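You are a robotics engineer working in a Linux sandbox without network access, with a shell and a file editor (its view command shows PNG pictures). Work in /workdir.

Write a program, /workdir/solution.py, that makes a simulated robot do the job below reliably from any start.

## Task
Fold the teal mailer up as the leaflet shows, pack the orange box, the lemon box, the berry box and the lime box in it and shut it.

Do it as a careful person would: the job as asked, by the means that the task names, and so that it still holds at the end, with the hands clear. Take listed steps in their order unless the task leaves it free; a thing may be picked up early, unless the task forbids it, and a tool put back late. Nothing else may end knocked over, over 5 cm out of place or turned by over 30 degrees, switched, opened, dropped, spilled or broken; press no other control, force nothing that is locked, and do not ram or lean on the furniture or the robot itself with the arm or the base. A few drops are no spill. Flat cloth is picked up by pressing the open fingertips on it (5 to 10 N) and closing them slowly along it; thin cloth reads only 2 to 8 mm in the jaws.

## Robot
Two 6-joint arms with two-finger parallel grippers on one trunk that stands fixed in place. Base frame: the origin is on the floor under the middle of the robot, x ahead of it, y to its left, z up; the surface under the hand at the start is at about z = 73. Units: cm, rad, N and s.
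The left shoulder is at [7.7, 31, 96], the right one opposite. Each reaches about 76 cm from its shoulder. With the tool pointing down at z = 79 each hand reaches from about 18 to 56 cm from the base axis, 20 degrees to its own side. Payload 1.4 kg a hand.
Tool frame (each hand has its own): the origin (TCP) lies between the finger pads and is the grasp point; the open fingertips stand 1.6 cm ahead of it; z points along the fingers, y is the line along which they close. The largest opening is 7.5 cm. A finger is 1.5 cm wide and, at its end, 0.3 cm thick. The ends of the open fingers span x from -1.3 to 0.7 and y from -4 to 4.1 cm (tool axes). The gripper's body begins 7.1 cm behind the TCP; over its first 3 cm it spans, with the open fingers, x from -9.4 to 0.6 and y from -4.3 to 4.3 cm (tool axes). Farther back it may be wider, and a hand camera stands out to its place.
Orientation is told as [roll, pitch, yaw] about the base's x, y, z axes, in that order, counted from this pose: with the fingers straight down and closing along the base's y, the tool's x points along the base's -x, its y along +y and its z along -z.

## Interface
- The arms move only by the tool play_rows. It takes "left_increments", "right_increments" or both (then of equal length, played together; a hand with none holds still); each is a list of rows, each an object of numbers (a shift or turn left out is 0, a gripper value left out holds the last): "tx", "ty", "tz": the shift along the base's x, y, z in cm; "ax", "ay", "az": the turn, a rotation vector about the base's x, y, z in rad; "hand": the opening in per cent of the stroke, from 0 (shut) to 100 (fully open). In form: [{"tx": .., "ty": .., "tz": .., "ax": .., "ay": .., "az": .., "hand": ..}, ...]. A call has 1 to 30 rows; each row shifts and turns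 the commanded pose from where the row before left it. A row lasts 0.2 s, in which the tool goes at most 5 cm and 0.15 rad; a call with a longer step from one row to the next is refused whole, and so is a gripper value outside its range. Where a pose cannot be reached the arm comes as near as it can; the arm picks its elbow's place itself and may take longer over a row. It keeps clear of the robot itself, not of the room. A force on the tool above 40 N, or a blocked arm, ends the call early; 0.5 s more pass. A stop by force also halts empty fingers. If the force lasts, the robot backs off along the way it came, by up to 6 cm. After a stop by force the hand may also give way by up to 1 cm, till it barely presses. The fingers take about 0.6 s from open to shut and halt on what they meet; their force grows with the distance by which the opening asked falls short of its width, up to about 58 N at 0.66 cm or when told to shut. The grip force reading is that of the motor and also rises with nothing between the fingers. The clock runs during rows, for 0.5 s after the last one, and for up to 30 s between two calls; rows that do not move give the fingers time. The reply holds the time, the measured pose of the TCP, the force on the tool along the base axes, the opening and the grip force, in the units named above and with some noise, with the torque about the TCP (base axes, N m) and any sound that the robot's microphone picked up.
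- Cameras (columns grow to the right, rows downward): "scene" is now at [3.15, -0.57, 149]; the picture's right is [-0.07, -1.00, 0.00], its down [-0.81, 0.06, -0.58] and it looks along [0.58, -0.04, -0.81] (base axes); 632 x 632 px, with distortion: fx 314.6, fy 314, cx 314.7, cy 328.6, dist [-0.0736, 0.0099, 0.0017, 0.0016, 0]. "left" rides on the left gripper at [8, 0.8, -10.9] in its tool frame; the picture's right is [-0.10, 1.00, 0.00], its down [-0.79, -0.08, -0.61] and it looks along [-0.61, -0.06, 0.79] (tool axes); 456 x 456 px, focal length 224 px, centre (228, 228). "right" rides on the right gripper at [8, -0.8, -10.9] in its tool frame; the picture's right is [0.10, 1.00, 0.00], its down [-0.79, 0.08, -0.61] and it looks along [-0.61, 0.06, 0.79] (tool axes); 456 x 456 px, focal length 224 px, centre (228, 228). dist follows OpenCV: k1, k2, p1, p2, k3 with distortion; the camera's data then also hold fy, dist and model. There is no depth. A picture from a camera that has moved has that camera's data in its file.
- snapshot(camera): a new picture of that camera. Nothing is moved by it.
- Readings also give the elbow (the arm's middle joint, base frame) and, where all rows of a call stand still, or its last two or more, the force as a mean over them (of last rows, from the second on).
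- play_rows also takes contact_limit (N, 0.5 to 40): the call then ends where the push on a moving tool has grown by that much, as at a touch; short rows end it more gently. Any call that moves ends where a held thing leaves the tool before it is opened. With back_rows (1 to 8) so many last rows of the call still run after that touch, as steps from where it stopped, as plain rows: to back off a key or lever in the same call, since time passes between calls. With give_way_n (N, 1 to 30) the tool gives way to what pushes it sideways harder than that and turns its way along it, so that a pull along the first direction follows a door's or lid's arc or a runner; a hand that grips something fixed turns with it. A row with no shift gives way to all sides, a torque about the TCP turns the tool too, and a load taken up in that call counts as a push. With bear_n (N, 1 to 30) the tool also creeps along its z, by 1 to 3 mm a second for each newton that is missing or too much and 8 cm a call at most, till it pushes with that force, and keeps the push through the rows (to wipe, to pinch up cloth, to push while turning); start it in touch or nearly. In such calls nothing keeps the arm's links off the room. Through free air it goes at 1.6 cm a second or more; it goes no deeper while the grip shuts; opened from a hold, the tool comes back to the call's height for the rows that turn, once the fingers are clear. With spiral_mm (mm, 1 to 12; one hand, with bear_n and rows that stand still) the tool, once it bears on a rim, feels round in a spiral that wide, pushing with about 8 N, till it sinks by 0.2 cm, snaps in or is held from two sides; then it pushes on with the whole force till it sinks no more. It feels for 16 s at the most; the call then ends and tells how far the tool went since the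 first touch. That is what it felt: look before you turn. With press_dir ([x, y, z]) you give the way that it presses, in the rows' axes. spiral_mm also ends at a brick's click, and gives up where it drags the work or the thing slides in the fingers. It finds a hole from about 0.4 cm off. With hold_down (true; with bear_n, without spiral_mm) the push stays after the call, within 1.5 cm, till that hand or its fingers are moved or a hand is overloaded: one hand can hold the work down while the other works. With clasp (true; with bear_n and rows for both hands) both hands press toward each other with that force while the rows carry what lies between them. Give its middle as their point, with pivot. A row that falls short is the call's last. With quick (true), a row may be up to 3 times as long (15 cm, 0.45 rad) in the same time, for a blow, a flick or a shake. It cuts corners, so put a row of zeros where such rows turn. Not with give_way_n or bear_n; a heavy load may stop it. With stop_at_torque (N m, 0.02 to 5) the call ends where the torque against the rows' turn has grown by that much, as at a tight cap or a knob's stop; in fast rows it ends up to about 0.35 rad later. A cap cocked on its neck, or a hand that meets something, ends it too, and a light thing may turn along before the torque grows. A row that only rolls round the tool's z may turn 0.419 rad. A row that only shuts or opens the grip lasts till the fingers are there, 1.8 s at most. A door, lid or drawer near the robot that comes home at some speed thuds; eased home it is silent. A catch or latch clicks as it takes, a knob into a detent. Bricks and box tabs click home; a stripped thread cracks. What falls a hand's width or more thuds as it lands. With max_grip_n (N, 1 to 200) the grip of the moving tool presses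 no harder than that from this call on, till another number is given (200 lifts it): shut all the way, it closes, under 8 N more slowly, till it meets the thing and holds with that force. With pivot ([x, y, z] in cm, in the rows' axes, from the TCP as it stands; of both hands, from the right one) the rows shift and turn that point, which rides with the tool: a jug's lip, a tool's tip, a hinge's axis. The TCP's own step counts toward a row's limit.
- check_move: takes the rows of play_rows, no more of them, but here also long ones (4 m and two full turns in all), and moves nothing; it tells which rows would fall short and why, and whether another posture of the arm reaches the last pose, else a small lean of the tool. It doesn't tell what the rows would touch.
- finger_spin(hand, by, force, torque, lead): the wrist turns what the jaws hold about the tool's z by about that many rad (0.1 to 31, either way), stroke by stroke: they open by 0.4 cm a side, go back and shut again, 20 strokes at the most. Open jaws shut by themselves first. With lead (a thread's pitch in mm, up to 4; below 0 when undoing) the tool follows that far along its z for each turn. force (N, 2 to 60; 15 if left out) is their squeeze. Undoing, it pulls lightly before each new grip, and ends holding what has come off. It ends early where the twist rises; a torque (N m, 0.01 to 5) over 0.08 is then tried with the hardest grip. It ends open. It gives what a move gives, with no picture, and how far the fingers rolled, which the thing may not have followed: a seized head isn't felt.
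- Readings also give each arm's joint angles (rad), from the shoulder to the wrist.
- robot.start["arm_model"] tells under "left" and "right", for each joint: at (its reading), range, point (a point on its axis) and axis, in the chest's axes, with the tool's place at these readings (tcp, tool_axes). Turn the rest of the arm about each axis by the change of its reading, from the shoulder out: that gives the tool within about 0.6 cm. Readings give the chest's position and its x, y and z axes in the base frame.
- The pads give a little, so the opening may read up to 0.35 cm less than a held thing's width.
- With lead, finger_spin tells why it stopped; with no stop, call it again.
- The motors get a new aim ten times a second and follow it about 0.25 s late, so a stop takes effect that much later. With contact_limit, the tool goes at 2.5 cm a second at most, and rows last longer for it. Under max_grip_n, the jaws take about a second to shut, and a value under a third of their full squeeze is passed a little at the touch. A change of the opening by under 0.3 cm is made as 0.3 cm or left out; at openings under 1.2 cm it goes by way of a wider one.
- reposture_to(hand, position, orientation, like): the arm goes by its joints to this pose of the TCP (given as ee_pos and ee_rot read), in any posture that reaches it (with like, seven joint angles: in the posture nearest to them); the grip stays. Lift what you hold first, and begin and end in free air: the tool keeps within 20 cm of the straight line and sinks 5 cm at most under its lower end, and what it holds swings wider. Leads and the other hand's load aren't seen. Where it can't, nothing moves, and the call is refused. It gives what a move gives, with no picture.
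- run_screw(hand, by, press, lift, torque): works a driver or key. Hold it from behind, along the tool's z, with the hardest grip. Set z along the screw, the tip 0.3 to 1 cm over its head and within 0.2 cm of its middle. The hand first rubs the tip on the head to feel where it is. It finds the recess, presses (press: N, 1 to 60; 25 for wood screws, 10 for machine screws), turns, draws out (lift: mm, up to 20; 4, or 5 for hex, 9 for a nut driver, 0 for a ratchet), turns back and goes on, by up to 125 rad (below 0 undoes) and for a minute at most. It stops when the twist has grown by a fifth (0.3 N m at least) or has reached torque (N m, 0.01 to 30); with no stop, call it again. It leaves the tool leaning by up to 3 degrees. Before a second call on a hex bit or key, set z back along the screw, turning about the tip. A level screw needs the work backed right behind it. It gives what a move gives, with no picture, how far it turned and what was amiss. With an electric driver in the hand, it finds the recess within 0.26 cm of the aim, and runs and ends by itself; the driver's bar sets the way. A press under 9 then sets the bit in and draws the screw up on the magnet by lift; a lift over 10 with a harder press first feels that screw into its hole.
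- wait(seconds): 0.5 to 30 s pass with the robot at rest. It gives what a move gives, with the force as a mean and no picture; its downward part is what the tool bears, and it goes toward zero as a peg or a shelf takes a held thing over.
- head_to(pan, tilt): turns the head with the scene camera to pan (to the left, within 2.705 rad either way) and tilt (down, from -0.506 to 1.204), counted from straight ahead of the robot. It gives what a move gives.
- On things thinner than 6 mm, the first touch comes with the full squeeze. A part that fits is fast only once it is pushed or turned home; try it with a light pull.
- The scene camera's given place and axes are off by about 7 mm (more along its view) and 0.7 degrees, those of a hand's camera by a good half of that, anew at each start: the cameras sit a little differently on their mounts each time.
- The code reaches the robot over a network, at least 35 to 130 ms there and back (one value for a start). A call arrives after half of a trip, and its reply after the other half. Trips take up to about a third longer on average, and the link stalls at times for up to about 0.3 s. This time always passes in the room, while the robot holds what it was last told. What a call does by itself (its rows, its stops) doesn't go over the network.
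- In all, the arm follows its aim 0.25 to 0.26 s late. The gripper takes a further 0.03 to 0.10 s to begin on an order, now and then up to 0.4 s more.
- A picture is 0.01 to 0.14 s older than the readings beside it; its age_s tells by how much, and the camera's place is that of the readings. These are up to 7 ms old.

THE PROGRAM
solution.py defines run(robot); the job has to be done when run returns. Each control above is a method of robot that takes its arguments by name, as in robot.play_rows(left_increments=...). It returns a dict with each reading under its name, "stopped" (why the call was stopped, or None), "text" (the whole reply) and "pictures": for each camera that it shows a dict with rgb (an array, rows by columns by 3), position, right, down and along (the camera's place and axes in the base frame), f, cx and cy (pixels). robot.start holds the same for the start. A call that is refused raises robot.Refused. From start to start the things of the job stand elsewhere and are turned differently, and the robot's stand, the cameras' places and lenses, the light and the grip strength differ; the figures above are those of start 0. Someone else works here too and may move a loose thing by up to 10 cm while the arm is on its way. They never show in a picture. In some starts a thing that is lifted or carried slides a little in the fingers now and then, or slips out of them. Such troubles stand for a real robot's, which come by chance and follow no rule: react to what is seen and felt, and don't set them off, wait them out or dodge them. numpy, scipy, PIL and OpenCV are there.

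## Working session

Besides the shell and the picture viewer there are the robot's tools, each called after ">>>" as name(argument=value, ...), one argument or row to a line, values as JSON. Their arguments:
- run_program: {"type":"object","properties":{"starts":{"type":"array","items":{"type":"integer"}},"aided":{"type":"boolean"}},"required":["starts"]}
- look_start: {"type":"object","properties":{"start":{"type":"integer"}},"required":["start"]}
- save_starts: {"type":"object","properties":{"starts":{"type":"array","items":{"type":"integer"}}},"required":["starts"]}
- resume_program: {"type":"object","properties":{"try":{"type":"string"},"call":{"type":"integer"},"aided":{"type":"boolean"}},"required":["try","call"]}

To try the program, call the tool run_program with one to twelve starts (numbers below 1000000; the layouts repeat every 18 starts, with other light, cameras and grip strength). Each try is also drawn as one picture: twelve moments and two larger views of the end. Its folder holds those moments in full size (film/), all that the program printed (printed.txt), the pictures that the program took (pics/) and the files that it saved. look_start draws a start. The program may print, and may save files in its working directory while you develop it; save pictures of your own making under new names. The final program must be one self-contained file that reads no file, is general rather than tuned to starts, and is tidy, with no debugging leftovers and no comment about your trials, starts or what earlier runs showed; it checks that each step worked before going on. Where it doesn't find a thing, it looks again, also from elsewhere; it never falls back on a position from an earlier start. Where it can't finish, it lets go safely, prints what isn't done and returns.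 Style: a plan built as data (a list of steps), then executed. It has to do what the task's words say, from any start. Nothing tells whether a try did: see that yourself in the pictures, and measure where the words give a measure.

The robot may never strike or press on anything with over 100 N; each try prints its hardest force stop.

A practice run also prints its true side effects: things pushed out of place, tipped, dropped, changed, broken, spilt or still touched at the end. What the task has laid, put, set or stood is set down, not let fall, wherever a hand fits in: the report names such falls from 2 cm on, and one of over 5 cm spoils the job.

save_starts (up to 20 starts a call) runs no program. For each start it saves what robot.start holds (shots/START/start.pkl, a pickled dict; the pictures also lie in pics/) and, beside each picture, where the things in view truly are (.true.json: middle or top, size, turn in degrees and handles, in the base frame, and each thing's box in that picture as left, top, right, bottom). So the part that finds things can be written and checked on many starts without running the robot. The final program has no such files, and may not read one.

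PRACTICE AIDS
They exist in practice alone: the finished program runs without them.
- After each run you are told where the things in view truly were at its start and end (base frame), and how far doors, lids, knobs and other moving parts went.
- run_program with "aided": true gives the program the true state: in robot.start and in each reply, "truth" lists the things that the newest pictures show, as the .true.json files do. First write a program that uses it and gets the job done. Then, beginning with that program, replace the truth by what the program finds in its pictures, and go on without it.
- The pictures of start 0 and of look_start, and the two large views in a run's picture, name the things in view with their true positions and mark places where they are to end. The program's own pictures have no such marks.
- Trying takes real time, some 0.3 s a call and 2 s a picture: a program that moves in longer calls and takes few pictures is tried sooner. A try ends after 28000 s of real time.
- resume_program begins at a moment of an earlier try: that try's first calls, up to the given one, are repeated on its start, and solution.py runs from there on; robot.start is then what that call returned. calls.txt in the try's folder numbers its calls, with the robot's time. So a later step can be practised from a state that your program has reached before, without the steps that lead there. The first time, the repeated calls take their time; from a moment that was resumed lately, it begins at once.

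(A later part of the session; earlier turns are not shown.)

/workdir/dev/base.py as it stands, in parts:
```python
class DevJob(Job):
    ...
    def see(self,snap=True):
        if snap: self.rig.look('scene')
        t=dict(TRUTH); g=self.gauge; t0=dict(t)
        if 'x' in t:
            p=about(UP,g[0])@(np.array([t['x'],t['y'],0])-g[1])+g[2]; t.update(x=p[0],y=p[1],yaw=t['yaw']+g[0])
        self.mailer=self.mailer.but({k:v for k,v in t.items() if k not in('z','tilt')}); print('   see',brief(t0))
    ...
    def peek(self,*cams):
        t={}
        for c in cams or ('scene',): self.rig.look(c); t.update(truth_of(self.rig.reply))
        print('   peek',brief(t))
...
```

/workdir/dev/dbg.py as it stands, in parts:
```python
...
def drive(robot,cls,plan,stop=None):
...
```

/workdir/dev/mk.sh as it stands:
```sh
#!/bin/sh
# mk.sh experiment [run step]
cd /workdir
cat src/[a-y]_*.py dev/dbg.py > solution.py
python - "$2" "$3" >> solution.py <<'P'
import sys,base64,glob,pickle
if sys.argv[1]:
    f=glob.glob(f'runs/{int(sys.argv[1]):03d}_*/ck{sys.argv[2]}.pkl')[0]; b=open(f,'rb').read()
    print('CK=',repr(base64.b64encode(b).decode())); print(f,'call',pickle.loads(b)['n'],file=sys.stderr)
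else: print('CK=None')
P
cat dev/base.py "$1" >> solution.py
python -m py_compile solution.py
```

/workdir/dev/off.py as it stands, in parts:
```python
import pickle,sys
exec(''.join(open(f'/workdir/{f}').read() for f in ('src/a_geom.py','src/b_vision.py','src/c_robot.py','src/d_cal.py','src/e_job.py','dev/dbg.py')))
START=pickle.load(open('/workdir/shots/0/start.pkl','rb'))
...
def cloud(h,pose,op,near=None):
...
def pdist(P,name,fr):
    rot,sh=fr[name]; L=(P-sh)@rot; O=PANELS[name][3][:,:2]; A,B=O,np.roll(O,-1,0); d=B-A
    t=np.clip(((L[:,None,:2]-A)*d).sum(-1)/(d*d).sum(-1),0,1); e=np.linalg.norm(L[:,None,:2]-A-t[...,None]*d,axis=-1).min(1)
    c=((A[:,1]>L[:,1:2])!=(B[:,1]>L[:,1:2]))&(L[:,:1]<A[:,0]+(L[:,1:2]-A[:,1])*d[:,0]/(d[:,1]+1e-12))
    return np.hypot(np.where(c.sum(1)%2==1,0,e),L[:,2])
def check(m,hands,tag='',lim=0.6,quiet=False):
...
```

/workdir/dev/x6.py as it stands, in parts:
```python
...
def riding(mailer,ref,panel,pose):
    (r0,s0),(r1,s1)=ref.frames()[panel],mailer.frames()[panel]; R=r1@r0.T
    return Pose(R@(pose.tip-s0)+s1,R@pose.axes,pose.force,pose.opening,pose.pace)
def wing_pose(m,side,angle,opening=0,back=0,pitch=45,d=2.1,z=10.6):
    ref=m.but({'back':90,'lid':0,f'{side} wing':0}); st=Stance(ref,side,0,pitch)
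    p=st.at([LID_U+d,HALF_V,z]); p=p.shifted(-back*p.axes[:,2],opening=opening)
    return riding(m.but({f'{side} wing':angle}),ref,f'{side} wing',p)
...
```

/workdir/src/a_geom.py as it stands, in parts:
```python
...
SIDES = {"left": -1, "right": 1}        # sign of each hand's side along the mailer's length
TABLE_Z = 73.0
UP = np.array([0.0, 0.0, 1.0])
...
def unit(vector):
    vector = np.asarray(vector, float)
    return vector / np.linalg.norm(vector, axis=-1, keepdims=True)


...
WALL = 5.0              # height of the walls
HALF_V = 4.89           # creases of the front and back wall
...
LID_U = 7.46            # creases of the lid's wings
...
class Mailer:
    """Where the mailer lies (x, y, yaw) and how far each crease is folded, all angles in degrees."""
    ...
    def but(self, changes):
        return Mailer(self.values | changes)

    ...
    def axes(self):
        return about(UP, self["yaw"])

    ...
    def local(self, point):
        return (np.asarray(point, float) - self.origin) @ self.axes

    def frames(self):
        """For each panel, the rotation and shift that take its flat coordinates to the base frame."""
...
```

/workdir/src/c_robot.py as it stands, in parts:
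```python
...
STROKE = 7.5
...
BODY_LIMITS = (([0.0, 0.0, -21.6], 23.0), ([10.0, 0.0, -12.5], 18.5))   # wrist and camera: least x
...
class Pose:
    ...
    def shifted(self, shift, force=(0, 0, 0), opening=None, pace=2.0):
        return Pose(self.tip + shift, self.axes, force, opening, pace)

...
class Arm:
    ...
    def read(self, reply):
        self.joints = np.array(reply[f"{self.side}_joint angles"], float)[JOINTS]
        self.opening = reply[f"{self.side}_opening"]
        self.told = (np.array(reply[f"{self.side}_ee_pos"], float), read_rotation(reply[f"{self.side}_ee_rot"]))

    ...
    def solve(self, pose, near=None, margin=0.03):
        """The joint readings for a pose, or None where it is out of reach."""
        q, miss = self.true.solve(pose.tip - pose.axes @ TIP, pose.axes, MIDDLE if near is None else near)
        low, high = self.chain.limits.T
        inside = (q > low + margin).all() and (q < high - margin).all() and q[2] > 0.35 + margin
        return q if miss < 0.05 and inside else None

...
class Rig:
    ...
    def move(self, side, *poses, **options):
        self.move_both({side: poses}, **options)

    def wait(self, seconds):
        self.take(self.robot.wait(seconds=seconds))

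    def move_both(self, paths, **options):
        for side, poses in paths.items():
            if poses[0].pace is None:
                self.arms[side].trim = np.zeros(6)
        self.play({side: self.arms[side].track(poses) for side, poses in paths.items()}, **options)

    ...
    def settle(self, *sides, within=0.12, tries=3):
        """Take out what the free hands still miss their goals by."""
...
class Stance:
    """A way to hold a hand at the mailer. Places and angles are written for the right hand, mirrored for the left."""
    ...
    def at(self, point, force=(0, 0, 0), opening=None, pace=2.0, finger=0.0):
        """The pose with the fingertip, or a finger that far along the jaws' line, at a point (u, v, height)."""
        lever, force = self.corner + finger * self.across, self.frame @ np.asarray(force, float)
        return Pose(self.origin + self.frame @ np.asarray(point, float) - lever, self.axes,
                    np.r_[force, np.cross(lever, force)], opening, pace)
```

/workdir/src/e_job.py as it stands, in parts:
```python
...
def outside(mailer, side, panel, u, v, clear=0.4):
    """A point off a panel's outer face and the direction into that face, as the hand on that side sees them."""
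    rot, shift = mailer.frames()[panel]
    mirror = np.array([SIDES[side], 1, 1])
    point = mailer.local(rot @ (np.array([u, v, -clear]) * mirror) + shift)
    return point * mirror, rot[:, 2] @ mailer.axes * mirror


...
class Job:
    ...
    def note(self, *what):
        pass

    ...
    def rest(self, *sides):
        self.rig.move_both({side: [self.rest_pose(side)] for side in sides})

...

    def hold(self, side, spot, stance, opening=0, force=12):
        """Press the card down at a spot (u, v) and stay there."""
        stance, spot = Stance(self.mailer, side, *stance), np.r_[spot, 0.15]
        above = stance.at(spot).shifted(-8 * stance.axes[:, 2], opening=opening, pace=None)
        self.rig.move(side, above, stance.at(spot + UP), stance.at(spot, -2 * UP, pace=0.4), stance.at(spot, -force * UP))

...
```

>>> resume_program(
  try="061_start5",
  call=363,
  aided=true,
)

```text
start 5: the program ran to its end; ended at 803 s after 82 calls; force stops 0; side effects: none; picture: runs/064_start5/film.png
truly, at the start (base frame, cm): teal mailer middle [37.2, 0.6, 73.1], turned -57.0 degrees; orange box middle [46.4, 32.7, 73.9], turned 145.0 degrees; teal mailer inside top [37.6, 0.8, 73.2], turned -57.0 degrees; lemon box middle [54.5, -17.8, 73.9], turned -93.0 degrees; berry box middle [61.9, 18.7, 73.9], turned -51.0 degrees; lime box middle [52.3, -29.8, 73.9], turned 125.0 degrees; teal mailer left outer wall middle [31.4, 9.7, 73.1], turned to -0.0 degrees (shut 90.0, open 0.0); teal mailer left wall top middle [29.9, 12.0, 73.1], turned to -0.0 degrees (shut 90.0, open 0.0); teal mailer left inner wall middle [28.5, 14.3, 73.1], turned to -0.0 degrees (shut 90.0, open 0.0); teal mailer left back ear middle [37.9, 13.1, 73.1],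 turned to 0.0 degrees (shut 90.0, open 0.0); teal mailer left front ear middle [25.7, 5.3, 73.1], turned to -0.0 degrees (shut 90.0, open 0.0); teal mailer back wall middle [43.5, 4.6, 73.1], turned to -0.0 degrees (shut 90.0, open 0.0); teal mailer front wall middle [31.0, -3.3, 73.1], turned to 0.0 degrees (shut 90.0, open 0.0); teal mailer left lid wing middle [44.7, 16.4, 73.1], turned to 0.0 degrees (shut 90.0, open 0.0); flask cup middle [47.5, -60.0, 89.6], turned -90.0 degrees; teal mailer lid middle [49.6, 8.5, 73.1], turned to -0.0 degrees (shut 90.0, open 0.0)
truly, at the end (base frame, cm): teal mailer middle [41.4, -0.5, 73.1], turned -87.0 degrees; orange box middle [41.5, 4.9, 74.1], turned -177.0 degrees; teal mailer inside top [41.8, -0.5, 73.2], turned -87.0 degrees; lemon box middle [42.3, -6.5, 74.1], turned -178.0 degrees; berry box middle [41.2, 1.7, 74.1], turned 3.0 degrees; lime box middle [42.0, -2.3, 74.1], turned -177.0 degrees; teal mailer right wall top middle [41.8, -8.6, 78.1], turned to 90.7 degrees (shut 90.0, open 0.0); teal mailer right lid wing middle [46.9, -9.6, 83.0], turned to -2.6 degrees (shut 90.0, open 0.0); teal mailer right outer wall middle [41.8, -8.8, 75.6], turned to 89.4 degrees (shut 90.0, open 0.0); teal mailer left wall top middle [41.1, 7.5, 78.1], turned to 90.3 degrees (shut 90.0, open 0.0); teal mailer right inner wall middle [41.8, -8.3, 75.7], turned to 88.5 degrees (shut 90.0, open 0.0); teal mailer left lid wing middle [46.0, 9.0, 83.0], turned to 0.1 degrees (shut 90.0, open 0.0); teal mailer left outer wall middle [41.0, 7.7, 75.6], turned to 89.4 degrees (shut 90.0, open 0.0); teal mailer left inner wall middle [41.1, 7.2, 75.7], turned to 88.9 degrees (shut 90.0, open 0.0); teal mailer front wall middle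 [36.5, -0.8, 75.6], turned to 90.1 degrees (shut 90.0, open 0.0); teal mailer tuck flap middle [46.5, -0.3, 89.9], turned to 0.3 degrees (shut 90.0, open 0.0)
truly, parts that move: teal mailer left outer wall turns from 90 (shut) to 0 (open) degrees: -0 at the start, -0 to 89.4 on the way, 89.4 at the end; teal mailer left wall top turns from 90 (shut) to 0 (open) degrees: -0 at the start, -0 to 90.3 on the way, 90.3 at the end; teal mailer left inner wall turns from 90 (shut) to 0 (open) degrees: -0 at the start, -0 to 88.9 on the way, 88.9 at the end; teal mailer left back ear turns from 90 (shut) to 0 (open) degrees: 0 at the start, 0 to 0 on the way, 0 at the end; teal mailer left front ear turns from 90 (shut) to 0 (open) degrees: -0 at the start, -0 to -0 on the way, -0 at the end; teal mailer back wall turns from 90 (shut) to 0 (open) degrees: -0 at the start, -0 to 89.3 on the way, 89.3 at the end; teal mailer front wall turns from 90 (shut) to 0 (open) degrees: 0 at the start, 0 to 90.1 on the way, 90.1 at the end; teal mailer left lid wing turns from 90 (shut) to 0 (open) degrees: 0 at the start, 0 to 0.1 on the way, 0.1 at the end
[58 c363] stow orange -5.4
   over  L(-4.3 0.5 4.0|-0.0 0.2 0.1 o3.1 g11 F1 1 -1) 41.2 -0.5 -89
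   slid  L(-5.1 0.6 2.8|-0.0 0.2 0.1 o3.1 g10 F-3 -3 1) 41.2 -0.5 -89
   down  L(-5.2 0.4 1.6|-0.1 0.1 0.0 o3.1 g10 F0 0 1) 41.2 -0.5 -89
    [('oran', -5.4, 0.3, 1.1, 0)]
   see x=41.2 y=-0.5 yaw=-89 rr=90.7 rw=-2.6 lr=90.3 ro=89.4 ri=88.5 lo=89.4 li=88.9 front=90.1 back=89.3
[59 c387] stow lemon 5.4
   over  R(4.3 0.4 4.0|0.0 0.0 0.0 o3.1 g13 F1 -1 0) 41.3 -0.5 -88
   slid  R(5.2 0.3 2.6|0.1 0.0 -0.0 o3.1 g14 F-3 1 -2) 41.4 -0.5 -87
   down  R(5.3 0.4 1.6|0.2 0.0 -0.1 o3.1 g13 F-0 -0 1) 41.4 -0.5 -87
    [('oran', -5.4, 0.4, 1.1, -1), ('lemo', 5.5, 0.5, 1.1, -3)]
   see x=41.4 y=-0.5 yaw=-87 rr=90.7 rw=-2.6 lr=90.3 ro=89.4 ri=88.5 lo=89.4 li=88.9 front=90.1 back=89.3
[60 c403] stow berry -2.15
   over  L(-0.9 0.5 3.8|0.1 0.2 0.2 o3.1 g10 F-2 -2 1) 41.4 -0.5 -87
   slid  L(-2.2 0.3 2.4|-0.0 -0.0 0.1 o3.1 g11 F-1 -1 0) 41.4 -0.5 -87
   down  L(-2.2 0.3 2.4|-0.0 -0.0 0.1 o3.1 g11 F-1 -0 -1) 41.4 -0.5 -87
    [('oran', -5.4, 0.4, 1.1, 0), ('lemo', 5.5, 0.5, 1.1, -3), ('berr', -2.2, -0.1, 1.1, 0)]
   see x=41.4 y=-0.5 yaw=-87 rr=90.7 rw=-2.6 lr=90.3 ro=89.4 ri=88.5 lo=89.4 li=88.9 front=90.1 back=89.3
[61 c425] stow lime 1.6
   over  R(1.7 0.3 3.5|0.1 -0.0 -0.1 o3.1 g14 F-0 -0 -1) 41.4 -0.5 -87
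   slid  R(1.6 0.3 2.2|0.0 -0.0 -0.1 o3.1 g13 F-0 0 1) 41.4 -0.5 -87
   down  R(1.6 0.3 1.6|0.0 0.0 0.1 o3.1 g14 F0 0 1) 41.4 -0.5 -87
    [('oran', -5.4, 0.4, 1.1, 0), ('lemo', 6.0, 0.6, 1.1, -1), ('berr', -2.2, -0.1, 1.1, 0), ('lime', 1.8, 0.5, 1.1, 0)]
   see x=41.4 y=-0.5 yaw=-87 rr=90.7 rw=-2.6 lr=90.3 ro=89.4 ri=88.5 lo=89.4 li=88.9 front=90.1 back=89.3
[62 call 445] end
```

```bash
cd /workdir; cat > /tmp/t1.py <<'E'
exec(open('/workdir/dev/k.py').read()); DevJob=type('D',(),{})
exec(open('/workdir/dev/x6.py').read())
B=dict(x=41,y=0,yaw=-90,back=90,front=90)
for s in SIDES: B.update({f'{s} outer':90,f'{s} rim':90,f'{s} inner':90,f'{s} front ear':90,f'{s} back ear':90})
M=Mailer(B)
def body(p): return min((p.tip+p.axes@pt)[0]-l for pt,l in BODY_LIMITS)
if __name__=='__main__':
  for pitch in (40,48,56):
    for w in (0,45,90,100,110):
        m=M.but({'left wing':w,'right wing':w})
        H={s:(wing_pose(m,s,w,pitch=pitch,d=2.1),0.2) for s in SIDES}
        o=check(m,H,quiet=True)[1]; print(pitch,w,round(body(H['right'][0]),1),[x for x in o if x[0]!='l' and 'fing-rw' not in x])
  for pitch in (35,50,65):
   for u in (4,):
    for lid,t in ((0,0),(0,45),(0,90),(0,115),(-15,0),(-15,115),(-15,130),(-25,145)):
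        ref=M.but({'lid':0,'tuck':0}); m=M.but({'lid':lid,'tuck':t,'left wing':60,'right wing':60})
        p=riding(m,ref,'tuck',Stance(ref,'right',0,pitch).at([u,HALF_V,14.66+2.0]))
        o=check(m,{'right':(p,.2)},quiet=True)[1]; print('tuck',pitch,u,lid,t,round(body(p),1),[x for x in o if 'fing-tuck' not in x])
E
python /tmp/t1.py
```

```text
40 0 22.9 []
40 45 11.9 []
40 90 7.3 ['HANDS 4.0']
40 100 7.6 ['HANDS 0.5']
40 110 8.3 ['r.fing-tuck 0.3', 'HANDS 0.0']
48 0 22.9 []
48 45 10.3 []
48 90 5.1 []
48 100 5.4 ['HANDS 0.7']
48 110 6.2 ['HANDS 0.0']
56 0 22.9 []
56 45 9.0 []
56 90 3.2 []
56 100 3.5 ['HANDS 0.3']
56 110 4.4 ['HANDS 0.0']
tuck 35 4 0 0 22.9 []
tuck 35 4 0 45 8.7 []
tuck 35 4 0 90 2.9 ['r:UNREACH']
tuck 35 4 0 115 4.8 ['r:UNREACH', 'r.body-front 0.0', 'r.body-rfe 0.3', 'r.body-ro 0.3', 'r.body-rr 0.2', 'r.body-ri 0.2']
tuck 35 4 -15 0 30.5 ['r:UNREACH']
tuck 35 4 -15 115 5.7 ['r:UNREACH']
tuck 35 4 -15 130 7.2 ['r:UNREACH', 'r.body-front 0.0', 'r.body-rfe 0.0', 'r.body-ro 0.1', 'r.body-rr 0.0', 'r.body-ri 0.1', 'r.motor-front 0.2', 'r.motor-ro 0.5', 'r.motor-rr 0.5', 'r.motor-ri 0.5', 'r.fing-front 0.4']
tuck 35 4 -25 145 9.6 ['r:UNREACH', 'r.body-table 1.3', 'r.body-front 0.0', 'r.body-rfe 0.2', 'r.body-rbe 0.2', 'r.body-ro 0.0', 'r.body-rr 0.1', 'r.body-ri 0.0', 'r.motor-table 1.0', 'r.motor-front 0.2', 'r.motor-rfe 0.2', 'r.motor-ro 0.0', 'r.motor-rr 0.1', 'r.motor-ri 0.1', 'r.fing-rw 0.5']
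tuck 50 4 0 0 22.9 []
tuck 50 4 0 45 11.4 []
tuck 50 4 0 90 6.6 ['r:UNREACH']
tuck 50 4 0 115 8.1 ['r:UNREACH', 'r.body-front 0.1', 'r.body-rfe 0.3', 'r.body-ro 0.2', 'r.body-rr 0.2', 'r.body-ri 0.3']
tuck 50 4 -15 0 29.6 []
tuck 50 4 -15 115 9.3 ['r:UNREACH']
tuck 50 4 -15 130 10.6 ['r:UNREACH', 'r.body-front 0.0', 'r.body-rfe 0.0', 'r.body-ro 0.0', 'r.body-rr 0.2', 'r.body-ri 0.1', 'r.fing-front 0.2', 'r.fing-rw 0.0']
tuck 50 4 -25 145 12.8 ['r:UNREACH', 'r.body-table 1.4', 'r.body-front 0.0', 'r.body-rfe 0.0', 'r.body-rbe 0.3', 'r.body-ro 0.0', 'r.body-rr 0.1', 'r.body-ri 0.1', 'r.motor-rfe 0.0', 'r.motor-ro 0.2', 'r.motor-rr 0.2', 'r.motor-ri 0.2', 'r.fing-rr 0.5', 'r.fing-ri 0.5', 'r.fing-rw 0.0']
tuck 65 4 0 0 22.9 []
tuck 65 4 0 45 14.7 []
tuck 65 4 0 90 11.3 ['r:UNREACH']
tuck 65 4 0 115 12.4 ['r:UNREACH', 'r.body-front 0.4', 'r.body-rfe 0.5', 'r.body-ro 0.2', 'r.body-rr 0.4', 'r.fing-rw 0.0']
tuck 65 4 -15 0 28.4 []
tuck 65 4 -15 115 13.9 ['r:UNREACH', 'r.fing-rw 0.0']
tuck 65 4 -15 130 14.8 ['r:UNREACH', 'r.body-front 0.3', 'r.body-rfe 0.1', 'r.body-ro 0.0', 'r.body-rr 0.0', 'r.body-ri 0.1', 'r.fing-front 0.4', 'r.fing-rr 0.4', 'r.fing-ri 0.4', 'r.fing-rw 0.0']
tuck 65 4 -25 145 16.9 ['r:UNREACH', 'r.body-table 1.9', 'r.body-rfe 0.1', 'r.body-ro 0.0', 'r.body-rr 0.1', 'r.body-ri 0.1', 'r.fing-rfe 0.1', 'r.fing-ro 0.0', 'r.fing-rr 0.0', 'r.fing-ri 0.0', 'r.fing-rw 0.0']
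```

```bash
cd /workdir; cat > /tmp/t2.py <<'E'
__name__='x'; exec(open('/tmp/t1.py').read())
print(np.degrees(ARMS['right'].chain.limits).round())
for yaw in (0,180):
  for pitch in (-40,-20,0,20,40):
    out=[]
    for lean in (0,20,40,50,60,70,80,90):
        p=Stance(M,'right',yaw,pitch,lean,90).at([1,4.9,15+2*(lean<30)])
        q=ARMS['right'].solve(p,margin=0.0)
        if q is None: out.append('  -  '); continue
        lo,hi=ARMS['right'].chain.limits.T; lo=lo.copy(); lo[2]=.35; mg=np.degrees(np.minimum(q-lo,hi-q))
        out.append('j%d=%2d'%(mg.argmin(),mg.min())+('B' if body(p)<0 else ''))
    print(yaw,pitch,out)
E
python /tmp/t2.py
```

```text
[[-148.  173.]
 [ -88.  118.]
 [   2.  175.]
 [ -88.   88.]
 [   2.  178.]
 [-118.  118.]]
0 -40 ['  -  ', '  -  ', '  -  ', '  -  ', '  -  ', '  -  ', '  -  ', '  -  ']
0 -20 ['  -  ', '  -  ', 'j3=29', 'j4=36', 'j4=28', 'j4=19', 'j4=13', 'j4= 9']
0 0 ['  -  ', 'j3=27', 'j4=58', 'j4=50', 'j4=43', 'j4=37', 'j3=32', 'j3= 5']
0 20 ['j3=17', 'j3=50', 'j5=61', 'j2=54', 'j2=47', 'j3=36', 'j3=15', '  -  ']
0 40 ['j3=40', 'j5=60', 'j2=50', 'j2=42', 'j2=36', 'j3=22', 'j3= 4', '  -  ']
180 -40 ['j5= 2', 'j5= 4', 'j5= 8', 'j5=11', 'j5=14', 'j5=19', 'j3= 3', '  -  ']
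180 -20 ['j5= 0', 'j5= 0', 'j5= 3', 'j5= 6', 'j5=10', 'j5=15', 'j3= 6', '  -  ']
180 0 ['  -  ', '  -  ', '  -  ', '  -  ', 'j5= 0', 'j5= 7', 'j5=16', '  -  ']
180 20 ['  -  ', '  -  ', '  -  ', '  -  ', '  -  ', '  -  ', '  -  ', 'j3= 0']
180 40 ['  -  ', '  -  ', '  -  ', '  -  ', '  -  ', '  -  ', '  -  ', '  -  ']
```

```bash
cd /workdir; sed -n '/^def riding/,/^def unbend/p' dev/x6.py | head -n -1 > dev/x9.py; cat >> dev/x9.py <<'E'
LIDK=('lid','tuck','left wing','right wing','x','y','yaw')
def both(self,f,**k): self.rig.move_both({s:f(s) for s in SIDES},**k)
def wings(self):
    rig,m=self.rig,self.mailer
    W=lambda s,a,**k: wing_pose(m,s,a,**k)
    def first(s):
        p=W(s,m[f'{s} wing'],opening=4,back=6); p.pace=None; return [p,W(s,m[f'{s} wing'],opening=4)]
    both(self,first); rig.settle(*SIDES)
    both(self,lambda s:[W(s,m[f'{s} wing'])]*6,max_grip_n=8); self.note('held',*LIDK)
    both(self,lambda s:[W(s,a) for a in range(10,95,6)]); rig.wait(6); self.peek(); self.note('turned',*LIDK)
    both(self,lambda s:[W(s,a) for a in range(88,55,-6)]+[W(s,58,opening=3)]*3+[W(s,58,opening=3,back=6)]); self.rest(*SIDES); self.see()
def tuck_pose(m,lid,tuck,opening=0,back=0):
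    ref=m.but({'back':90,'lid':0,'tuck':0}); p=Stance(ref,'right',0,28).at([1.5,HALF_V,14.66+2.0]); p=p.shifted(-back*p.axes[:,2],opening=opening)
    return riding(m.but({'lid':lid,'tuck':tuck}),ref,'tuck',p)
def tuck(self):
    rig,m=self.rig,self.mailer; T=lambda *a,**k: tuck_pose(m,*a,**k)
    p=T(m['lid'],m['tuck'],4,5); p.pace=None
    rig.move('right',p,T(m['lid'],m['tuck'],4)); rig.settle('right'); rig.move('right',*[T(m['lid'],m['tuck'])]*6,max_grip_n=8); self.note('held',*LIDK)
    rig.move('right',*[T(-25*t,97*t) for t in np.linspace(0.1,1,10)]); rig.wait(5); self.peek()
    rig.move('right',T(-15,80),T(-5,62),*[T(-5,62,3)]*3,T(-5,62,3,5)); self.peek()
def overfold(self):
    rig=self.rig; self.see(); m=self.mailer; t0=m['tuck']
    def P(lid,t,clear,lean,f=0):
        mm=m.but({'lid':lid,'tuck':t}); p,n=outside(mm,'right','tuck',1.5,19.47+3.0,clear)
        return Stance(m,'right',0,20,lean,90).at(p,f*unit([0,HALF_V,WALL]-p*[0,1,1]),0,.7)
    p=P(m['lid'],t0,3,10); p.pace=None
    rig.move('right',p,P(m['lid'],t0,.6,10)); rig.settle('right')
    for seg in ([(-3,t0+8,.1,10),(-5,80,.1,12,1)],[(-5,95,.1,15,1),(-3,110,.1,20,2)],[(0,125,.1,28,2),(0,140,.1,35,3)]):
        rig.move('right',*[P(*k) for k in seg]); self.peek(); self.note('f',*LIDK)
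    rig.wait(8)
    rig.move('right',*[P(*k) for k in ((0,125,.1,28),(0,110,.1,20),(0,95,.1,15),(0,80,.3,12),(0,75,3,12))]); self.rest('right'); self.see()
def straddle(m,side,panel,spot,stance,edge=1,least=0,clear=.1):
    "front finger at a spot of a flap's outer face, the other one on the lid"
    st=Stance(m,side,*stance); st.corner=st.corner*edge
    p,_=outside(m,side,panel,*spot,clear); rot,shift=m.frames()['lid']
    world=st.origin+st.frame@p
    gap=max(((shift-world)@rot[:,2]-.1)/(st.across@rot[:,2]),least)
    return st.at(p,opening=gap,pace=.7,finger=-gap/2)
def corner_pose(m,side,wing,lid,d,clear=.15):
    return straddle(m.but({f'{side} wing':wing,'lid':lid}),side,f'{side} wing',(LID_U+2.7,9.89+d),(18,42),-1,3.2,clear)
def lower(self):
    rig,m=self.rig,self.mailer; C=lambda s,*a: corner_pose(m,s,*a)
    def first(s):
        p=C(s,m[f'{s} wing'],m['lid'],5.5,.9); return [p.shifted(-7*p.axes[:,2],opening=p.opening,pace=None),p.shifted(0,opening=p.opening)]
    both(self,first,max_grip_n=30); rig.settle(*SIDES); self.note('at',*LIDK)
    both(self,lambda s:[C(s,w,m['lid'],5.5) for w in np.linspace(m[f'{s} wing'],98,6)]); self.peek(); self.note('in',*LIDK)
    for seg in ((10,20,30),(38,46,52)):
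        both(self,lambda s:[C(s,98,l,5.5+l/28) for l in seg]); self.peek(); self.note('lid',*LIDK)
    rig.wait(4)
    def last(s):
        p=C(s,90,48,7.2,.5); return [p,p.shifted(-7*p.axes[:,2])]
    both(self,last); self.rest(*SIDES); self.see()
def shut_pose(m,lid,tuck,clear=.1,least=0,lean=20):
    return straddle(m.but({'lid':lid,'tuck':tuck}),'right','tuck',(1.0,19.47+2.8),(0,15,lean,90),1,least,clear)
def shut(self):
    rig,m=self.rig,self.mailer; S=lambda *a,**k: shut_pose(m,*a,**k)
    p=S(m['lid'],m['tuck'],.6,5)
    rig.move('right',p.shifted(-7*p.axes[:,2],opening=p.opening,pace=None),p); rig.settle('right')
    rig.move('right',*[S(l,t) for l,t in zip(np.linspace(m['lid'],54,5),np.linspace(m['tuck'],116,5))]); self.peek(); self.note('a',*LIDK)
    rig.move('right',S(58,116),S(63,115),S(68,110)); self.peek(); self.note('b',*LIDK)
    g=S(68,110); st=Stance(m,'right',0,15,20,90); f1=g.tip+st.corner+g.opening/2*st.across; p1=m.local(f1)
    rig.move('right',*[st.at(p1,opening=o,finger=o/2,pace=.6) for o in np.linspace(g.opening,STROKE,4)])
    d=np.hypot(p1[1]-HALF_V,p1[2]-5.1)
    L=lambda lid,lean,f=0: Stance(m,'right',0,15,lean,90).at(outside(m.but({'lid':lid}),'right','lid',1.0,9.89+d,.1)[0],-f*UP,STROKE,.6,STROKE/2)
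    rig.move('right',L(75,15,2),L(83,10,3),L(90,8,5),L(90,8,8),L(90,8,8)); self.peek(); self.note('c',*LIDK)
    rig.move('right',L(90,8),L(90,8).shifted(7*UP)); self.rest('right'); self.see(); rig.wait(10); self.peek()
for f in (wings,tuck,overfold,lower,shut): setattr(DevJob,f.__name__,f)
E
cat > /tmp/t3.py <<'E'
__name__='x'; exec(open('/tmp/t1.py').read()); exec(open('/workdir/dev/x9.py').read())
m0=M.but({'tuck':82})
for w,l,d,c in ((50,0,5.5,.9),(50,0,5.5,.15),(75,0,5.5,.15),(98,0,5.5,.15),(98,30,6.6,.15),(98,52,7.3,.15)):
    m=m0.but({'left wing':w,'right wing':w,'lid':l}); H={}
    for s in SIDES: p=corner_pose(m,s,w,l,d,c); H[s]=(p,p.opening)
    print(w,l,round(p.opening,1),m.local(p.tip).round(1),[x for x in check(m,H,quiet=True)[1] if x[0]!='l'])
for l,t in ((45,82),(54,116),(68,110)):
    m=m0.but({'left wing':90,'right wing':90,'lid':l,'tuck':t}); p=shut_pose(m,l,t); print(l,t,round(p.opening,1),m.local(p.tip).round(1),check(m,{'right':(p,p.opening)},quiet=True)[1])
for l,t in ((0,0),(-12,48),(-25,97)):
    m=M.but({'left wing':50,'right wing':50,'lid':l,'tuck':t}); p=tuck_pose(m,l,t); print(l,t,check(m,{'right':(p,.2)},quiet=True)[1])
E
python /tmp/t3.py
```

```text
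50 0 3.2 [ 9.8  5.  10.2] []
50 0 3.2 [ 9.2  4.6 10.2] ['r.fing-rw 0.2']
75 0 3.2 [ 8.2  4.  10.2] ['r.fing-lid 0.6', 'r.fing-rw 0.4']
98 0 3.2 [ 7.1  3.8 10.2] ['r.fing-lid 0.4', 'r.fing-tuck 0.5', 'r.fing-rw 0.4']
98 30 3.4 [7.1 1.  9.1] ['r.fing-rw 0.3']
98 52 4.8 [ 6.9 -0.1  7.1] ['r.fing-lid 0.2', 'r.fing-rw 0.2']
45 82 3.2 [ 0.5 -2.7 10.9] []
54 116 3.2 [ 0.5 -2.   8.7] []
68 110 4.1 [ 0.5 -2.3  6.7] []
0 0 ['r.fing-tuck 0.1']
-12 48 ['r.fing-tuck 0.1']
-25 97 ['r.fing-tuck 0.1']
```

```bash
cd /workdir; head -n -2 dev/x8.py > /tmp/e.py; cat dev/x9.py >> /tmp/e.py; cat >> /tmp/e.py <<'E'
PLAN=[()]*61+[('stow','lime',1.6,1.6,0,1.0),('wings',),('tuck',),('overfold',),('lower',),('shut',)]
def run(robot): drive(robot,DevJob,PLAN)
E
sh dev/mk.sh /tmp/e.py 64 61
```

```text
runs/064_start5/ck61.pkl call 425
```

>>> resume_program(
  try="064_start5",
  call=425,
  aided=true,
)

```text
start 5: the program ran to its end; ended at 817 s after 28 calls; force stops 0; side effects: sampler right dust is still touched; sampler left dust is still touched; picture: runs/065_start5/film.png
truly, at the start (base frame, cm): teal mailer middle [37.2, 0.6, 73.1], turned -57.0 degrees; orange box middle [46.4, 32.7, 73.9], turned 145.0 degrees; teal mailer inside top [37.6, 0.8, 73.2], turned -57.0 degrees; lemon box middle [54.5, -17.8, 73.9], turned -93.0 degrees; berry box middle [61.9, 18.7, 73.9], turned -51.0 degrees; lime box middle [52.3, -29.8, 73.9], turned 125.0 degrees; teal mailer left outer wall middle [31.4, 9.7, 73.1], turned to -0.0 degrees (shut 90.0, open 0.0); teal mailer left wall top middle [29.9, 12.0, 73.1], turned to -0.0 degrees (shut 90.0, open 0.0); teal mailer left inner wall middle [28.5, 14.3, 73.1], turned to -0.0 degrees (shut 90.0, open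 0.0); teal mailer left back ear middle [37.9, 13.1, 73.1], turned to 0.0 degrees (shut 90.0, open 0.0); teal mailer left front ear middle [25.7, 5.3, 73.1], turned to -0.0 degrees (shut 90.0, open 0.0); teal mailer back wall middle [43.5, 4.6, 73.1], turned to -0.0 degrees (shut 90.0, open 0.0); teal mailer front wall middle [31.0, -3.3, 73.1], turned to 0.0 degrees (shut 90.0, open 0.0); teal mailer left lid wing middle [44.7, 16.4, 73.1], turned to 0.0 degrees (shut 90.0, open 0.0); flask cup middle [47.5, -60.0, 89.6], turned -90.0 degrees; teal mailer lid middle [49.6, 8.5, 73.1], turned to -0.0 degrees (shut 90.0, open 0.0)
truly, at the end (base frame, cm): teal mailer middle [41.5, -0.5, 73.1], turned -87.0 degrees; orange box middle [41.5, 5.0, 74.1], turned -177.0 degrees; teal mailer inside top [41.9, -0.5, 73.2], turned -87.0 degrees; lemon box middle [42.4, -6.0, 74.2], turned -179.0 degrees; berry box middle [41.4, 1.7, 74.1], turned 3.0 degrees; lime box middle [42.0, -2.2, 74.1], turned -177.0 degrees; teal mailer right lid wing middle [45.1, -7.7, 83.2], turned to 90.3 degrees (shut 90.0, open 0.0); teal mailer left lid wing middle [44.3, 7.2, 83.1], turned to 89.4 degrees (shut 90.0, open 0.0); teal mailer right wall top middle [42.0, -8.5, 78.2], turned to 90.7 degrees (shut 90.0, open 0.0); teal mailer left wall top middle [41.0, 7.6, 78.1], turned to 90.3 degrees (shut 90.0, open 0.0); teal mailer lid middle [46.5, -0.1, 82.9], turned to -0.8 degrees (shut 90.0, open 0.0); teal mailer tuck flap middle [46.7, -0.1, 89.9], turned to 0.3 degrees (shut 90.0, open 0.0); teal mailer right inner wall middle [42.0, -8.2, 75.7], turned to 88.5 degrees (shut 90.0, open 0.0); teal mailer right outer wall middle [42.0, -8.8, 75.7], turned to 89.4 degrees (shut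 90.0, open 0.0); teal mailer left inner wall middle [41.1, 7.3, 75.7], turned to 88.9 degrees (shut 90.0, open 0.0); teal mailer left outer wall middle [41.0, 7.8, 75.6], turned to 89.4 degrees (shut 90.0, open 0.0)
truly, parts that move: teal mailer left outer wall turns from 90 (shut) to 0 (open) degrees: -0 at the start, -0 to 89.4 on the way, 89.4 at the end; teal mailer left wall top turns from 90 (shut) to 0 (open) degrees: -0 at the start, -0 to 90.3 on the way, 90.3 at the end; teal mailer left inner wall turns from 90 (shut) to 0 (open) degrees: -0 at the start, -0 to 88.9 on the way, 88.9 at the end; teal mailer left back ear turns from 90 (shut) to 0 (open) degrees: 0 at the start, 0 to 0 on the way, 0 at the end; teal mailer left front ear turns from 90 (shut) to 0 (open) degrees: -0 at the start, -0 to -0 on the way, -0 at the end; teal mailer back wall turns from 90 (shut) to 0 (open) degrees: -0 at the start, -0 to 89.3 on the way, 89.3 at the end; teal mailer front wall turns from 90 (shut) to 0 (open) degrees: 0 at the start, 0 to 90.1 on the way, 90.1 at the end; teal mailer left lid wing turns from 90 (shut) to 0 (open) degrees: 0 at the start, 0 to 89.4 on the way, 89.4 at the end
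[61 c425] stow lime 1.6
   over  R(1.6 0.4 3.6|-0.0 0.1 -0.0 o3.1 g10 F-0 1 -3) 41.4 -0.5 -87
   slid  R(1.7 0.3 2.3|0.1 -0.1 -0.0 o3.1 g10 F2 -2 0) 41.6 -0.5 -87
   down  R(1.7 0.3 2.3|0.1 -0.1 -0.0 o3.1 g10 F1 -2 0) 41.6 -0.5 -87
    [('oran', -5.4, 0.2, 1.1, 1), ('lemo', 5.5, 0.5, 1.1, -2), ('berr', -2.2, -0.1, 1.1, 0), ('lime', 1.8, 0.3, 1.1, 0)]
   see x=41.6 y=-0.5 yaw=-87 rr=90.7 rw=-2.6 lr=90.3 ro=89.4 ri=88.5 lo=89.4 li=88.9 front=90.1 back=89.3
[62 c447] wings
   held  L(-9.2 5.3 11.0|-0.0 0.3 0.0 o0.2 g11 F0 1 1) R(9.0 5.0 10.9|-0.1 -0.1 -0.1 o0.2 g9 F0 4 0) 0.2 0.3 0.6 -2.6 41.6 -0.4 -88
TROUBLE a pose was out of reach out of reach, approached as far as the arm can: row 16 (row 16: the arm would meet the other arm; short by 0.1 cm and 0.052 rad)
```

```bash
cd /workdir; cat > /tmp/t3.py <<'E'
__name__='x'; exec(open('/tmp/t1.py').read()); exec(open('/workdir/dev/x9.py').read())
for pitch in (45,52,60):
  for r,l in ((110,60),(120,55),(130,40),(135,0)):
    m=M.but({'left wing':l,'right wing':r}); H={s:(wing_pose(m,s,m[f'{s} wing'],pitch=pitch),.2) for s in SIDES}
    Cs,o=check(m,H,quiet=True)
    print(pitch,r,l,[x for x in o if 'fing-rw' not in x and 'fing-lw' not in x],round(cKDTree(np.vstack(list(Cs['left'].values()))).query(np.vstack(list(Cs['right'].values())))[0].min(),1))
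E
python /tmp/t3.py
```

```text
45 110 60 [] 4.1
45 120 55 ['r.fing-tuck 0.5', 'HANDS 2.3'] 2.3
45 130 40 ['r.fing-tuck 0.1', 'HANDS 0.9'] 0.9
45 135 0 ['r.fing-tuck 0.0', 'HANDS 2.7'] 2.7
52 110 60 [] 4.0
52 120 55 ['HANDS 1.8'] 1.8
52 130 40 ['HANDS 0.7'] 0.7
52 135 0 ['r.fing-tuck 0.5', 'HANDS 2.5'] 2.5
60 110 60 [] 4.2
60 120 55 ['HANDS 1.7'] 1.7
60 130 40 ['HANDS 0.6'] 0.6
60 135 0 ['HANDS 3.2'] 3.2
```

```bash
cd /workdir; python - <<'E'
s=open('dev/x9.py').read()
a=s.index("    both(self,lambda s:[W(s,a) for a in range(10,95,6)])"); b=s.index("def tuck_pose")
s=s[:a]+'''    last=(0,0)
    for pair in ((45,45),(45,110),(45,62),(110,50),(62,62)):
        rig.move_both({s:[W(s,a) for a in np.linspace(a0,a1,8)[1:]] for s,a0,a1 in zip(SIDES,last,pair)}); last=pair
        if max(pair)>100: rig.wait(6); self.peek()
    both(self,lambda s:[W(s,62,opening=3)]*3+[W(s,62,opening=3,back=6)]); self.rest(*SIDES); self.see()
'''+s[b:]
open('dev/x9.py','w').write(s)
E
cat dev/x9.py > /tmp/e.py; cat >> /tmp/e.py <<'E'
PLAN=[()]*62+[('wings',),('tuck',),('overfold',),('lower',),('shut',)]
def run(robot): drive(robot,DevJob,PLAN)
E
sh dev/mk.sh /tmp/e.py 65 62
```

```text
runs/065_start5/ck62.pkl call 447
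```

>>> resume_program(
  try="065_start5",
  call=447,
  aided=true,
)

```text
start 5: the program ran to its end; ended at 865 s after 28 calls; force stops 0; side effects: none; picture: runs/066_start5/film.png
truly, at the start (base frame, cm): teal mailer middle [37.2, 0.6, 73.1], turned -57.0 degrees; orange box middle [46.4, 32.7, 73.9], turned 145.0 degrees; teal mailer inside top [37.6, 0.8, 73.2], turned -57.0 degrees; lemon box middle [54.5, -17.8, 73.9], turned -93.0 degrees; berry box middle [61.9, 18.7, 73.9], turned -51.0 degrees; lime box middle [52.3, -29.8, 73.9], turned 125.0 degrees; teal mailer left outer wall middle [31.4, 9.7, 73.1], turned to -0.0 degrees (shut 90.0, open 0.0); teal mailer left wall top middle [29.9, 12.0, 73.1], turned to -0.0 degrees (shut 90.0, open 0.0); teal mailer left inner wall middle [28.5, 14.3, 73.1], turned to -0.0 degrees (shut 90.0, open 0.0); teal mailer left back ear middle [37.9, 13.1, 73.1], turned to 0.0 degrees (shut 90.0, open 0.0); teal mailer left front ear middle [25.7, 5.3, 73.1], turned to -0.0 degrees (shut 90.0, open 0.0); teal mailer back wall middle [43.5, 4.6, 73.1], turned to -0.0 degrees (shut 90.0, open 0.0); teal mailer front wall middle [31.0, -3.3, 73.1], turned to 0.0 degrees (shut 90.0, open 0.0); teal mailer left lid wing middle [44.7, 16.4, 73.1], turned to 0.0 degrees (shut 90.0, open 0.0); flask cup middle [47.5, -60.0, 89.6], turned -90.0 degrees; teal mailer lid middle [49.6, 8.5, 73.1], turned to -0.0 degrees (shut 90.0, open 0.0)
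truly, at the end (base frame, cm): teal mailer middle [47.0, -0.3, 73.1], turned -86.0 degrees; orange box middle [46.8, 5.2, 74.1], turned -176.0 degrees; teal mailer inside top [47.4, -0.3, 73.2], turned -86.0 degrees; lemon box middle [47.8, -5.8, 74.1], turned -178.0 degrees; berry box middle [46.7, 1.9, 74.1], turned 4.0 degrees; lime box middle [47.4, -2.1, 74.1], turned -176.0 degrees; teal mailer tuck flap middle [50.2, -0.1, 89.4], turned to 37.3 degrees (shut 90.0, open 0.0); teal mailer right lid wing middle [50.6, -8.4, 83.0], turned to 62.8 degrees (shut 90.0, open 0.0); teal mailer lid middle [51.6, 0.0, 82.9], turned to 0.1 degrees (shut 90.0, open 0.0); teal mailer right wall top middle [47.5, -8.4, 78.1], turned to 90.6 degrees (shut 90.0, open 0.0); teal mailer front wall middle [42.1, -0.6, 75.6], turned to 90.1 degrees (shut 90.0, open 0.0); teal mailer right outer wall middle [47.5, -8.6, 75.6], turned to 89.5 degrees (shut 90.0, open 0.0); teal mailer left lid wing middle [49.5, 8.2, 83.0], turned to 60.5 degrees (shut 90.0, open 0.0); teal mailer left wall top middle [46.4, 7.8, 78.1], turned to 90.3 degrees (shut 90.0, open 0.0); teal mailer back wall middle [51.8, 0.0, 75.6], turned to 91.2 degrees (shut 90.0, open 0.0); teal mailer left inner wall middle [46.4, 7.5, 75.7], turned to 88.9 degrees (shut 90.0, open 0.0)
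truly, parts that move: teal mailer left outer wall turns from 90 (shut) to 0 (open) degrees: -0 at the start, -0 to 89.4 on the way, 89.4 at the end; teal mailer left wall top turns from 90 (shut) to 0 (open) degrees: -0 at the start, -0 to 90.3 on the way, 90.3 at the end; teal mailer left inner wall turns from 90 (shut) to 0 (open) degrees: -0 at the start, -0 to 88.9 on the way, 88.9 at the end; teal mailer left back ear turns from 90 (shut) to 0 (open) degrees: 0 at the start, 0 to 0 on the way, 0 at the end; teal mailer left front ear turns from 90 (shut) to 0 (open) degrees: -0 at the start, -0 to -0 on the way, -0 at the end; teal mailer back wall turns from 90 (shut) to 0 (open) degrees: -0 at the start, -0 to 91.2 on the way, 91.2 at the end; teal mailer front wall turns from 90 (shut) to 0 (open) degrees: 0 at the start, 0 to 90.1 on the way, 90.1 at the end; teal mailer left lid wing turns from 90 (shut) to 0 (open) degrees: 0 at the start, -0.3 to 108.8 on the way, 60.5 at the end
[62 c447] wings
   held  L(-9.2 5.1 11.1|0.0 0.1 0.1 o0.2 g9 F-1 0 -1) R(9.0 5.2 11.3|-0.2 0.1 0.3 o0.2 g11 F-0 0 1) 0.2 0.3 -0.3 -1.9 41.7 -0.5 -87
   peek x=41.6 y=-0.6 yaw=-86 lw=43.2 rw=110.7 rr=90.7 lr=90.3 ri=88.5 lo=89.4 li=88.9 ro=89.4
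   peek x=41.6 y=-0.4 yaw=-86 lw=108.7 rw=50.6 lr=90.3 rr=90.7 li=88.9 lo=89.4 ro=89.4 ri=88.5
   see x=41.5 y=-0.7 yaw=-86 lw=60.5 rw=62.8 lr=90.3 rr=90.6 lo=89.4 li=88.9 ro=89.4 ri=88.5 front=90.1
[63 c464] tuck
   held  R(0.8 5.1 17.3|-0.2 -0.1 0.4 o0.2 g9 F-1 3 -0) -1.8 1.4 60.5 62.8 41.5 -0.7 -86
   peek x=47.1 y=-0.2 yaw=-86 tuck=67.3 lid=4.9 rw=62.8 lw=60.5 rr=90.6 back=89.9 front=90.1 ri=88.5 lr=90.3 ro=89.4
   peek x=47 y=-0.3 yaw=-86 tuck=37.3 rw=62.8 rr=90.6 front=90.1 ro=89.5 lw=60.5 lr=90.3 back=91.2 li=88.9
[64 c474] overfold
   see x=47 y=-0.3 yaw=-86 lw=60.5 rw=62.8 lr=90.3 rr=90.6 lo=89.4 li=88.9 ro=89.5 ri=88.5 tuck=37.3 front=90.1 back=91.2
TROUBLE the right hand cannot reach [52.7 -1.5 92.1] None
```

```bash
cd /workdir; python - <<'E'
s=open('src/e_job.py').read()
s=s.replace('''    def hold(self, side, spot, stance, opening=0, force=12):
        """Press the card down at a spot (u, v) and stay there."""
        stance, spot = Stance(self.mailer, side, *stance), np.r_[spot, 0.15]''','''    def hold(self, side, spot, stance, opening=0, force=12, height=0.15):
        """Press the card down at a spot (u, v) and stay there."""
        stance, spot = Stance(self.mailer, side, *stance), np.r_[spot, height]''')
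open('src/e_job.py','w').write(s)
s=open('dev/x9.py').read()
s=s.replace("Stance(ref,'right',0,28).at([1.5,","Stance(ref,'right',0,32).at([3.0,").replace("outside(mm,'right','tuck',1.5,","outside(mm,'right','tuck',3.5,").replace("Stance(m,'right',0,20,lean,90).at(p,f*","Stance(m,'right',0,32,lean,90).at(p,f*")
s=s.replace("m['lid'],5.5,.9)","m['lid'],6.8,.9)").replace("m['lid'],5.5) for","m['lid'],6.8) for").replace("5.5+l/28","6.8").replace("C(s,90,48,7.2,.5)","C(s,90,48,6.8,.5)")
open('dev/x9.py','w').write(s)
E
cat > /tmp/t3.py <<'E'
__name__='x'; exec(open('/tmp/t1.py').read()); exec(open('/workdir/dev/x9.py').read())
L=hp(M,'left',[4.4,-2,2],0,45,8,90)
gap=lambda Cs: round(cKDTree(np.vstack(list(Cs['left'].values()))).query(np.vstack(list(Cs['right'].values())))[0].min(),1)
for l,t in ((0,0),(-12,48),(-25,97)):
    m=M.but({'left wing':62,'right wing':62,'lid':l,'tuck':t}); p=tuck_pose(m,l,t); Cs,o=check(m,{'right':(p,.2),'left':L},quiet=True); print(l,t,o,gap(Cs))
for l,t,c,lean in ((0,55,3,10),(0,55,.1,10),(-5,95,.1,15),(0,140,.1,35)):
    m=M.but({'left wing':62,'right wing':62,'lid':l,'tuck':t}); p,n=outside(m,'right','tuck',3.5,22.47,c); Cs,o=check(m,{'right':hp(m,'right',p,0,32,lean,90),'left':L},quiet=True); print(l,t,o,gap(Cs))
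E
python /tmp/t3.py; cat dev/x9.py > /tmp/e.py; cat >> /tmp/e.py <<'E'
PLAN=[()]*63+[('hold','left',(4.4,-2),(0,45,8,90),0,9,2.0),('tuck',),('overfold',),('withdraw','left'),('see',),('lower',),('shut',)]
def run(robot): drive(robot,DevJob,PLAN)
E
sh dev/mk.sh /tmp/e.py 66 63
```

```text
0 0 ['r.fing-tuck 0.1', 'l.body-lw 0.0', 'l.fing-lfe 0.4', 'l.fing-lo 0.4', 'l.fing-lr 0.1', 'l.fing-li 0.1'] 7.0
-12 48 ['r.fing-tuck 0.1', 'l.fing-lfe 0.4', 'l.fing-lo 0.4', 'l.fing-lr 0.1', 'l.fing-li 0.1'] 6.6
-25 97 ['r.fing-tuck 0.1', 'l.fing-lfe 0.4', 'l.fing-lo 0.4', 'l.fing-lr 0.1', 'l.fing-li 0.1', 'HANDS 1.5'] 1.5
0 55 ['l.body-lw 0.0', 'l.fing-lfe 0.4', 'l.fing-lo 0.4', 'l.fing-lr 0.1', 'l.fing-li 0.1'] 7.8
0 55 ['l.body-lw 0.0', 'l.fing-lfe 0.4', 'l.fing-lo 0.4', 'l.fing-lr 0.1', 'l.fing-li 0.1'] 6.4
-5 95 ['l.body-tuck 0.5', 'l.body-lw 0.3', 'l.fing-lfe 0.4', 'l.fing-lo 0.4', 'l.fing-lr 0.1', 'l.fing-li 0.1'] 6.0
0 140 ['l.body-lw 0.0', 'l.fing-lfe 0.4', 'l.fing-lo 0.4', 'l.fing-lr 0.1', 'l.fing-li 0.1'] 4.9runs/066_start5/ck63.pkl call 464
```

```bash
cd /workdir; sed -i "s/Stance(ref,'right',0,32).at(\[3.0,/Stance(ref,'right',0,41).at([4.8,/; s/outside(mm,'right','tuck',3.5,/outside(mm,'right','tuck',4.0,/" dev/x9.py; sed -i "s/\[4.4,-2,2\],0,45,8,90/[4.1,-2.3,2],0,46,15,90/; s/'tuck',3.5,22.47/'tuck',4.0,22.47/" /tmp/t3.py; python /tmp/t3.py;  cat dev/x9.py > /tmp/e.py; cat >> /tmp/e.py <<'E'
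PLAN=[()]*63+[('hold','left',(4.1,-2.3),(0,46,15,90),0,9,2.0),('tuck',),('overfold',),('withdraw','left'),('see',),('lower',),('shut',)]
def run(robot): drive(robot,DevJob,PLAN)
E
sh dev/mk.sh /tmp/e.py 66 63
```

```text
0 0 ['r.fing-tuck 0.1', 'l.fing-front 0.0', 'l.fing-lfe 0.3', 'l.fing-lo 0.3', 'l.fing-lr 0.0', 'l.fing-li 0.0'] 9.6
-12 48 ['r.fing-tuck 0.1', 'l.fing-front 0.0', 'l.fing-lfe 0.3', 'l.fing-lo 0.3', 'l.fing-lr 0.0', 'l.fing-li 0.0'] 9.2
-25 97 ['r.fing-tuck 0.1', 'l.fing-front 0.0', 'l.fing-lfe 0.3', 'l.fing-lo 0.3', 'l.fing-lr 0.0', 'l.fing-li 0.0'] 4.4
0 55 ['l.fing-front 0.0', 'l.fing-lfe 0.3', 'l.fing-lo 0.3', 'l.fing-lr 0.0', 'l.fing-li 0.0'] 9.0
0 55 ['l.fing-front 0.0', 'l.fing-lfe 0.3', 'l.fing-lo 0.3', 'l.fing-lr 0.0', 'l.fing-li 0.0'] 7.5
-5 95 ['l.fing-front 0.0', 'l.fing-lfe 0.3', 'l.fing-lo 0.3', 'l.fing-lr 0.0', 'l.fing-li 0.0'] 7.2
0 140 ['l.fing-front 0.0', 'l.fing-lfe 0.3', 'l.fing-lo 0.3', 'l.fing-lr 0.0', 'l.fing-li 0.0'] 5.5runs/066_start5/ck63.pkl call 464
```

```bash
cd /workdir; cat > /tmp/t4.py <<'E'
__name__='x'; exec(open('/tmp/t1.py').read()); exec(open('/workdir/dev/x9.py').read())
m=M.but({'left wing':68,'right wing':62,'lid':-25,'tuck':97}); R=cKDTree(np.vstack(list(cloud('right',tuck_pose(m,-25,97),.2)[0].values())))
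m2=M.but({'left wing':68,'lid':5,'tuck':95}); fr=m2.frames(); res=[]
for u,v,yaw,p,l in itertools.product((2.4,3.2,4.0),(-2.4,-1.6,-.8),(0,-15,-30),(38,46,54),(0,10)):
    pose,_=hp(M,'left',[u,v,2],yaw,p,l,90); C,q=cloud('left',pose,0)
    if q is None: continue
    P=np.vstack([C['fing'][::2],C['body'][::2]]); d={n:pdist(P,n,fr).min() for n in('front','left rim','left wing','tuck')}
    g=R.query(np.vstack(list(C.values()))[::2])[0].min(); z=C['cam'][:,2].min()-TABLE_Z
    res.append((min(*d.values(),(g-3.2)/1.5,z/3),u,v,yaw,p,l,np.round([*d.values(),g,z],1)))
for r in sorted(res,key=lambda r:-r[0])[:6]: print(r)
E
python /tmp/t4.py
```

```text
(np.float64(0.14941213644580145), 4.0, -0.8, 0, 46, 10, array([1.5, 0.2, 0.2, 0.1, 4.7, 2.6]))
(np.float64(0.12851811459167176), 3.2, -1.6, 0, 54, 0, array([1.3, 0.3, 0.1, 0.1, 6. , 1. ]))
(np.float64(0.1284249478212873), 3.2, -2.4, 0, 46, 10, array([0.2, 0.7, 0.2, 0.1, 3.6, 2.6]))
(np.float64(0.1261236981054188), 2.4, -0.8, -15, 54, 0, array([0.9, 0.5, 0.1, 0.1, 4.3, 1. ]))
(np.float64(0.1225926079247596), 4.0, -1.6, -15, 46, 10, array([0.1, 0.3, 0.4, 0.5, 4.6, 2. ]))
(np.float64(0.10459715704420032), 2.4, -1.6, -15, 54, 0, array([0.3, 0.5, 0.1, 0.2, 4.4, 1. ]))
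```

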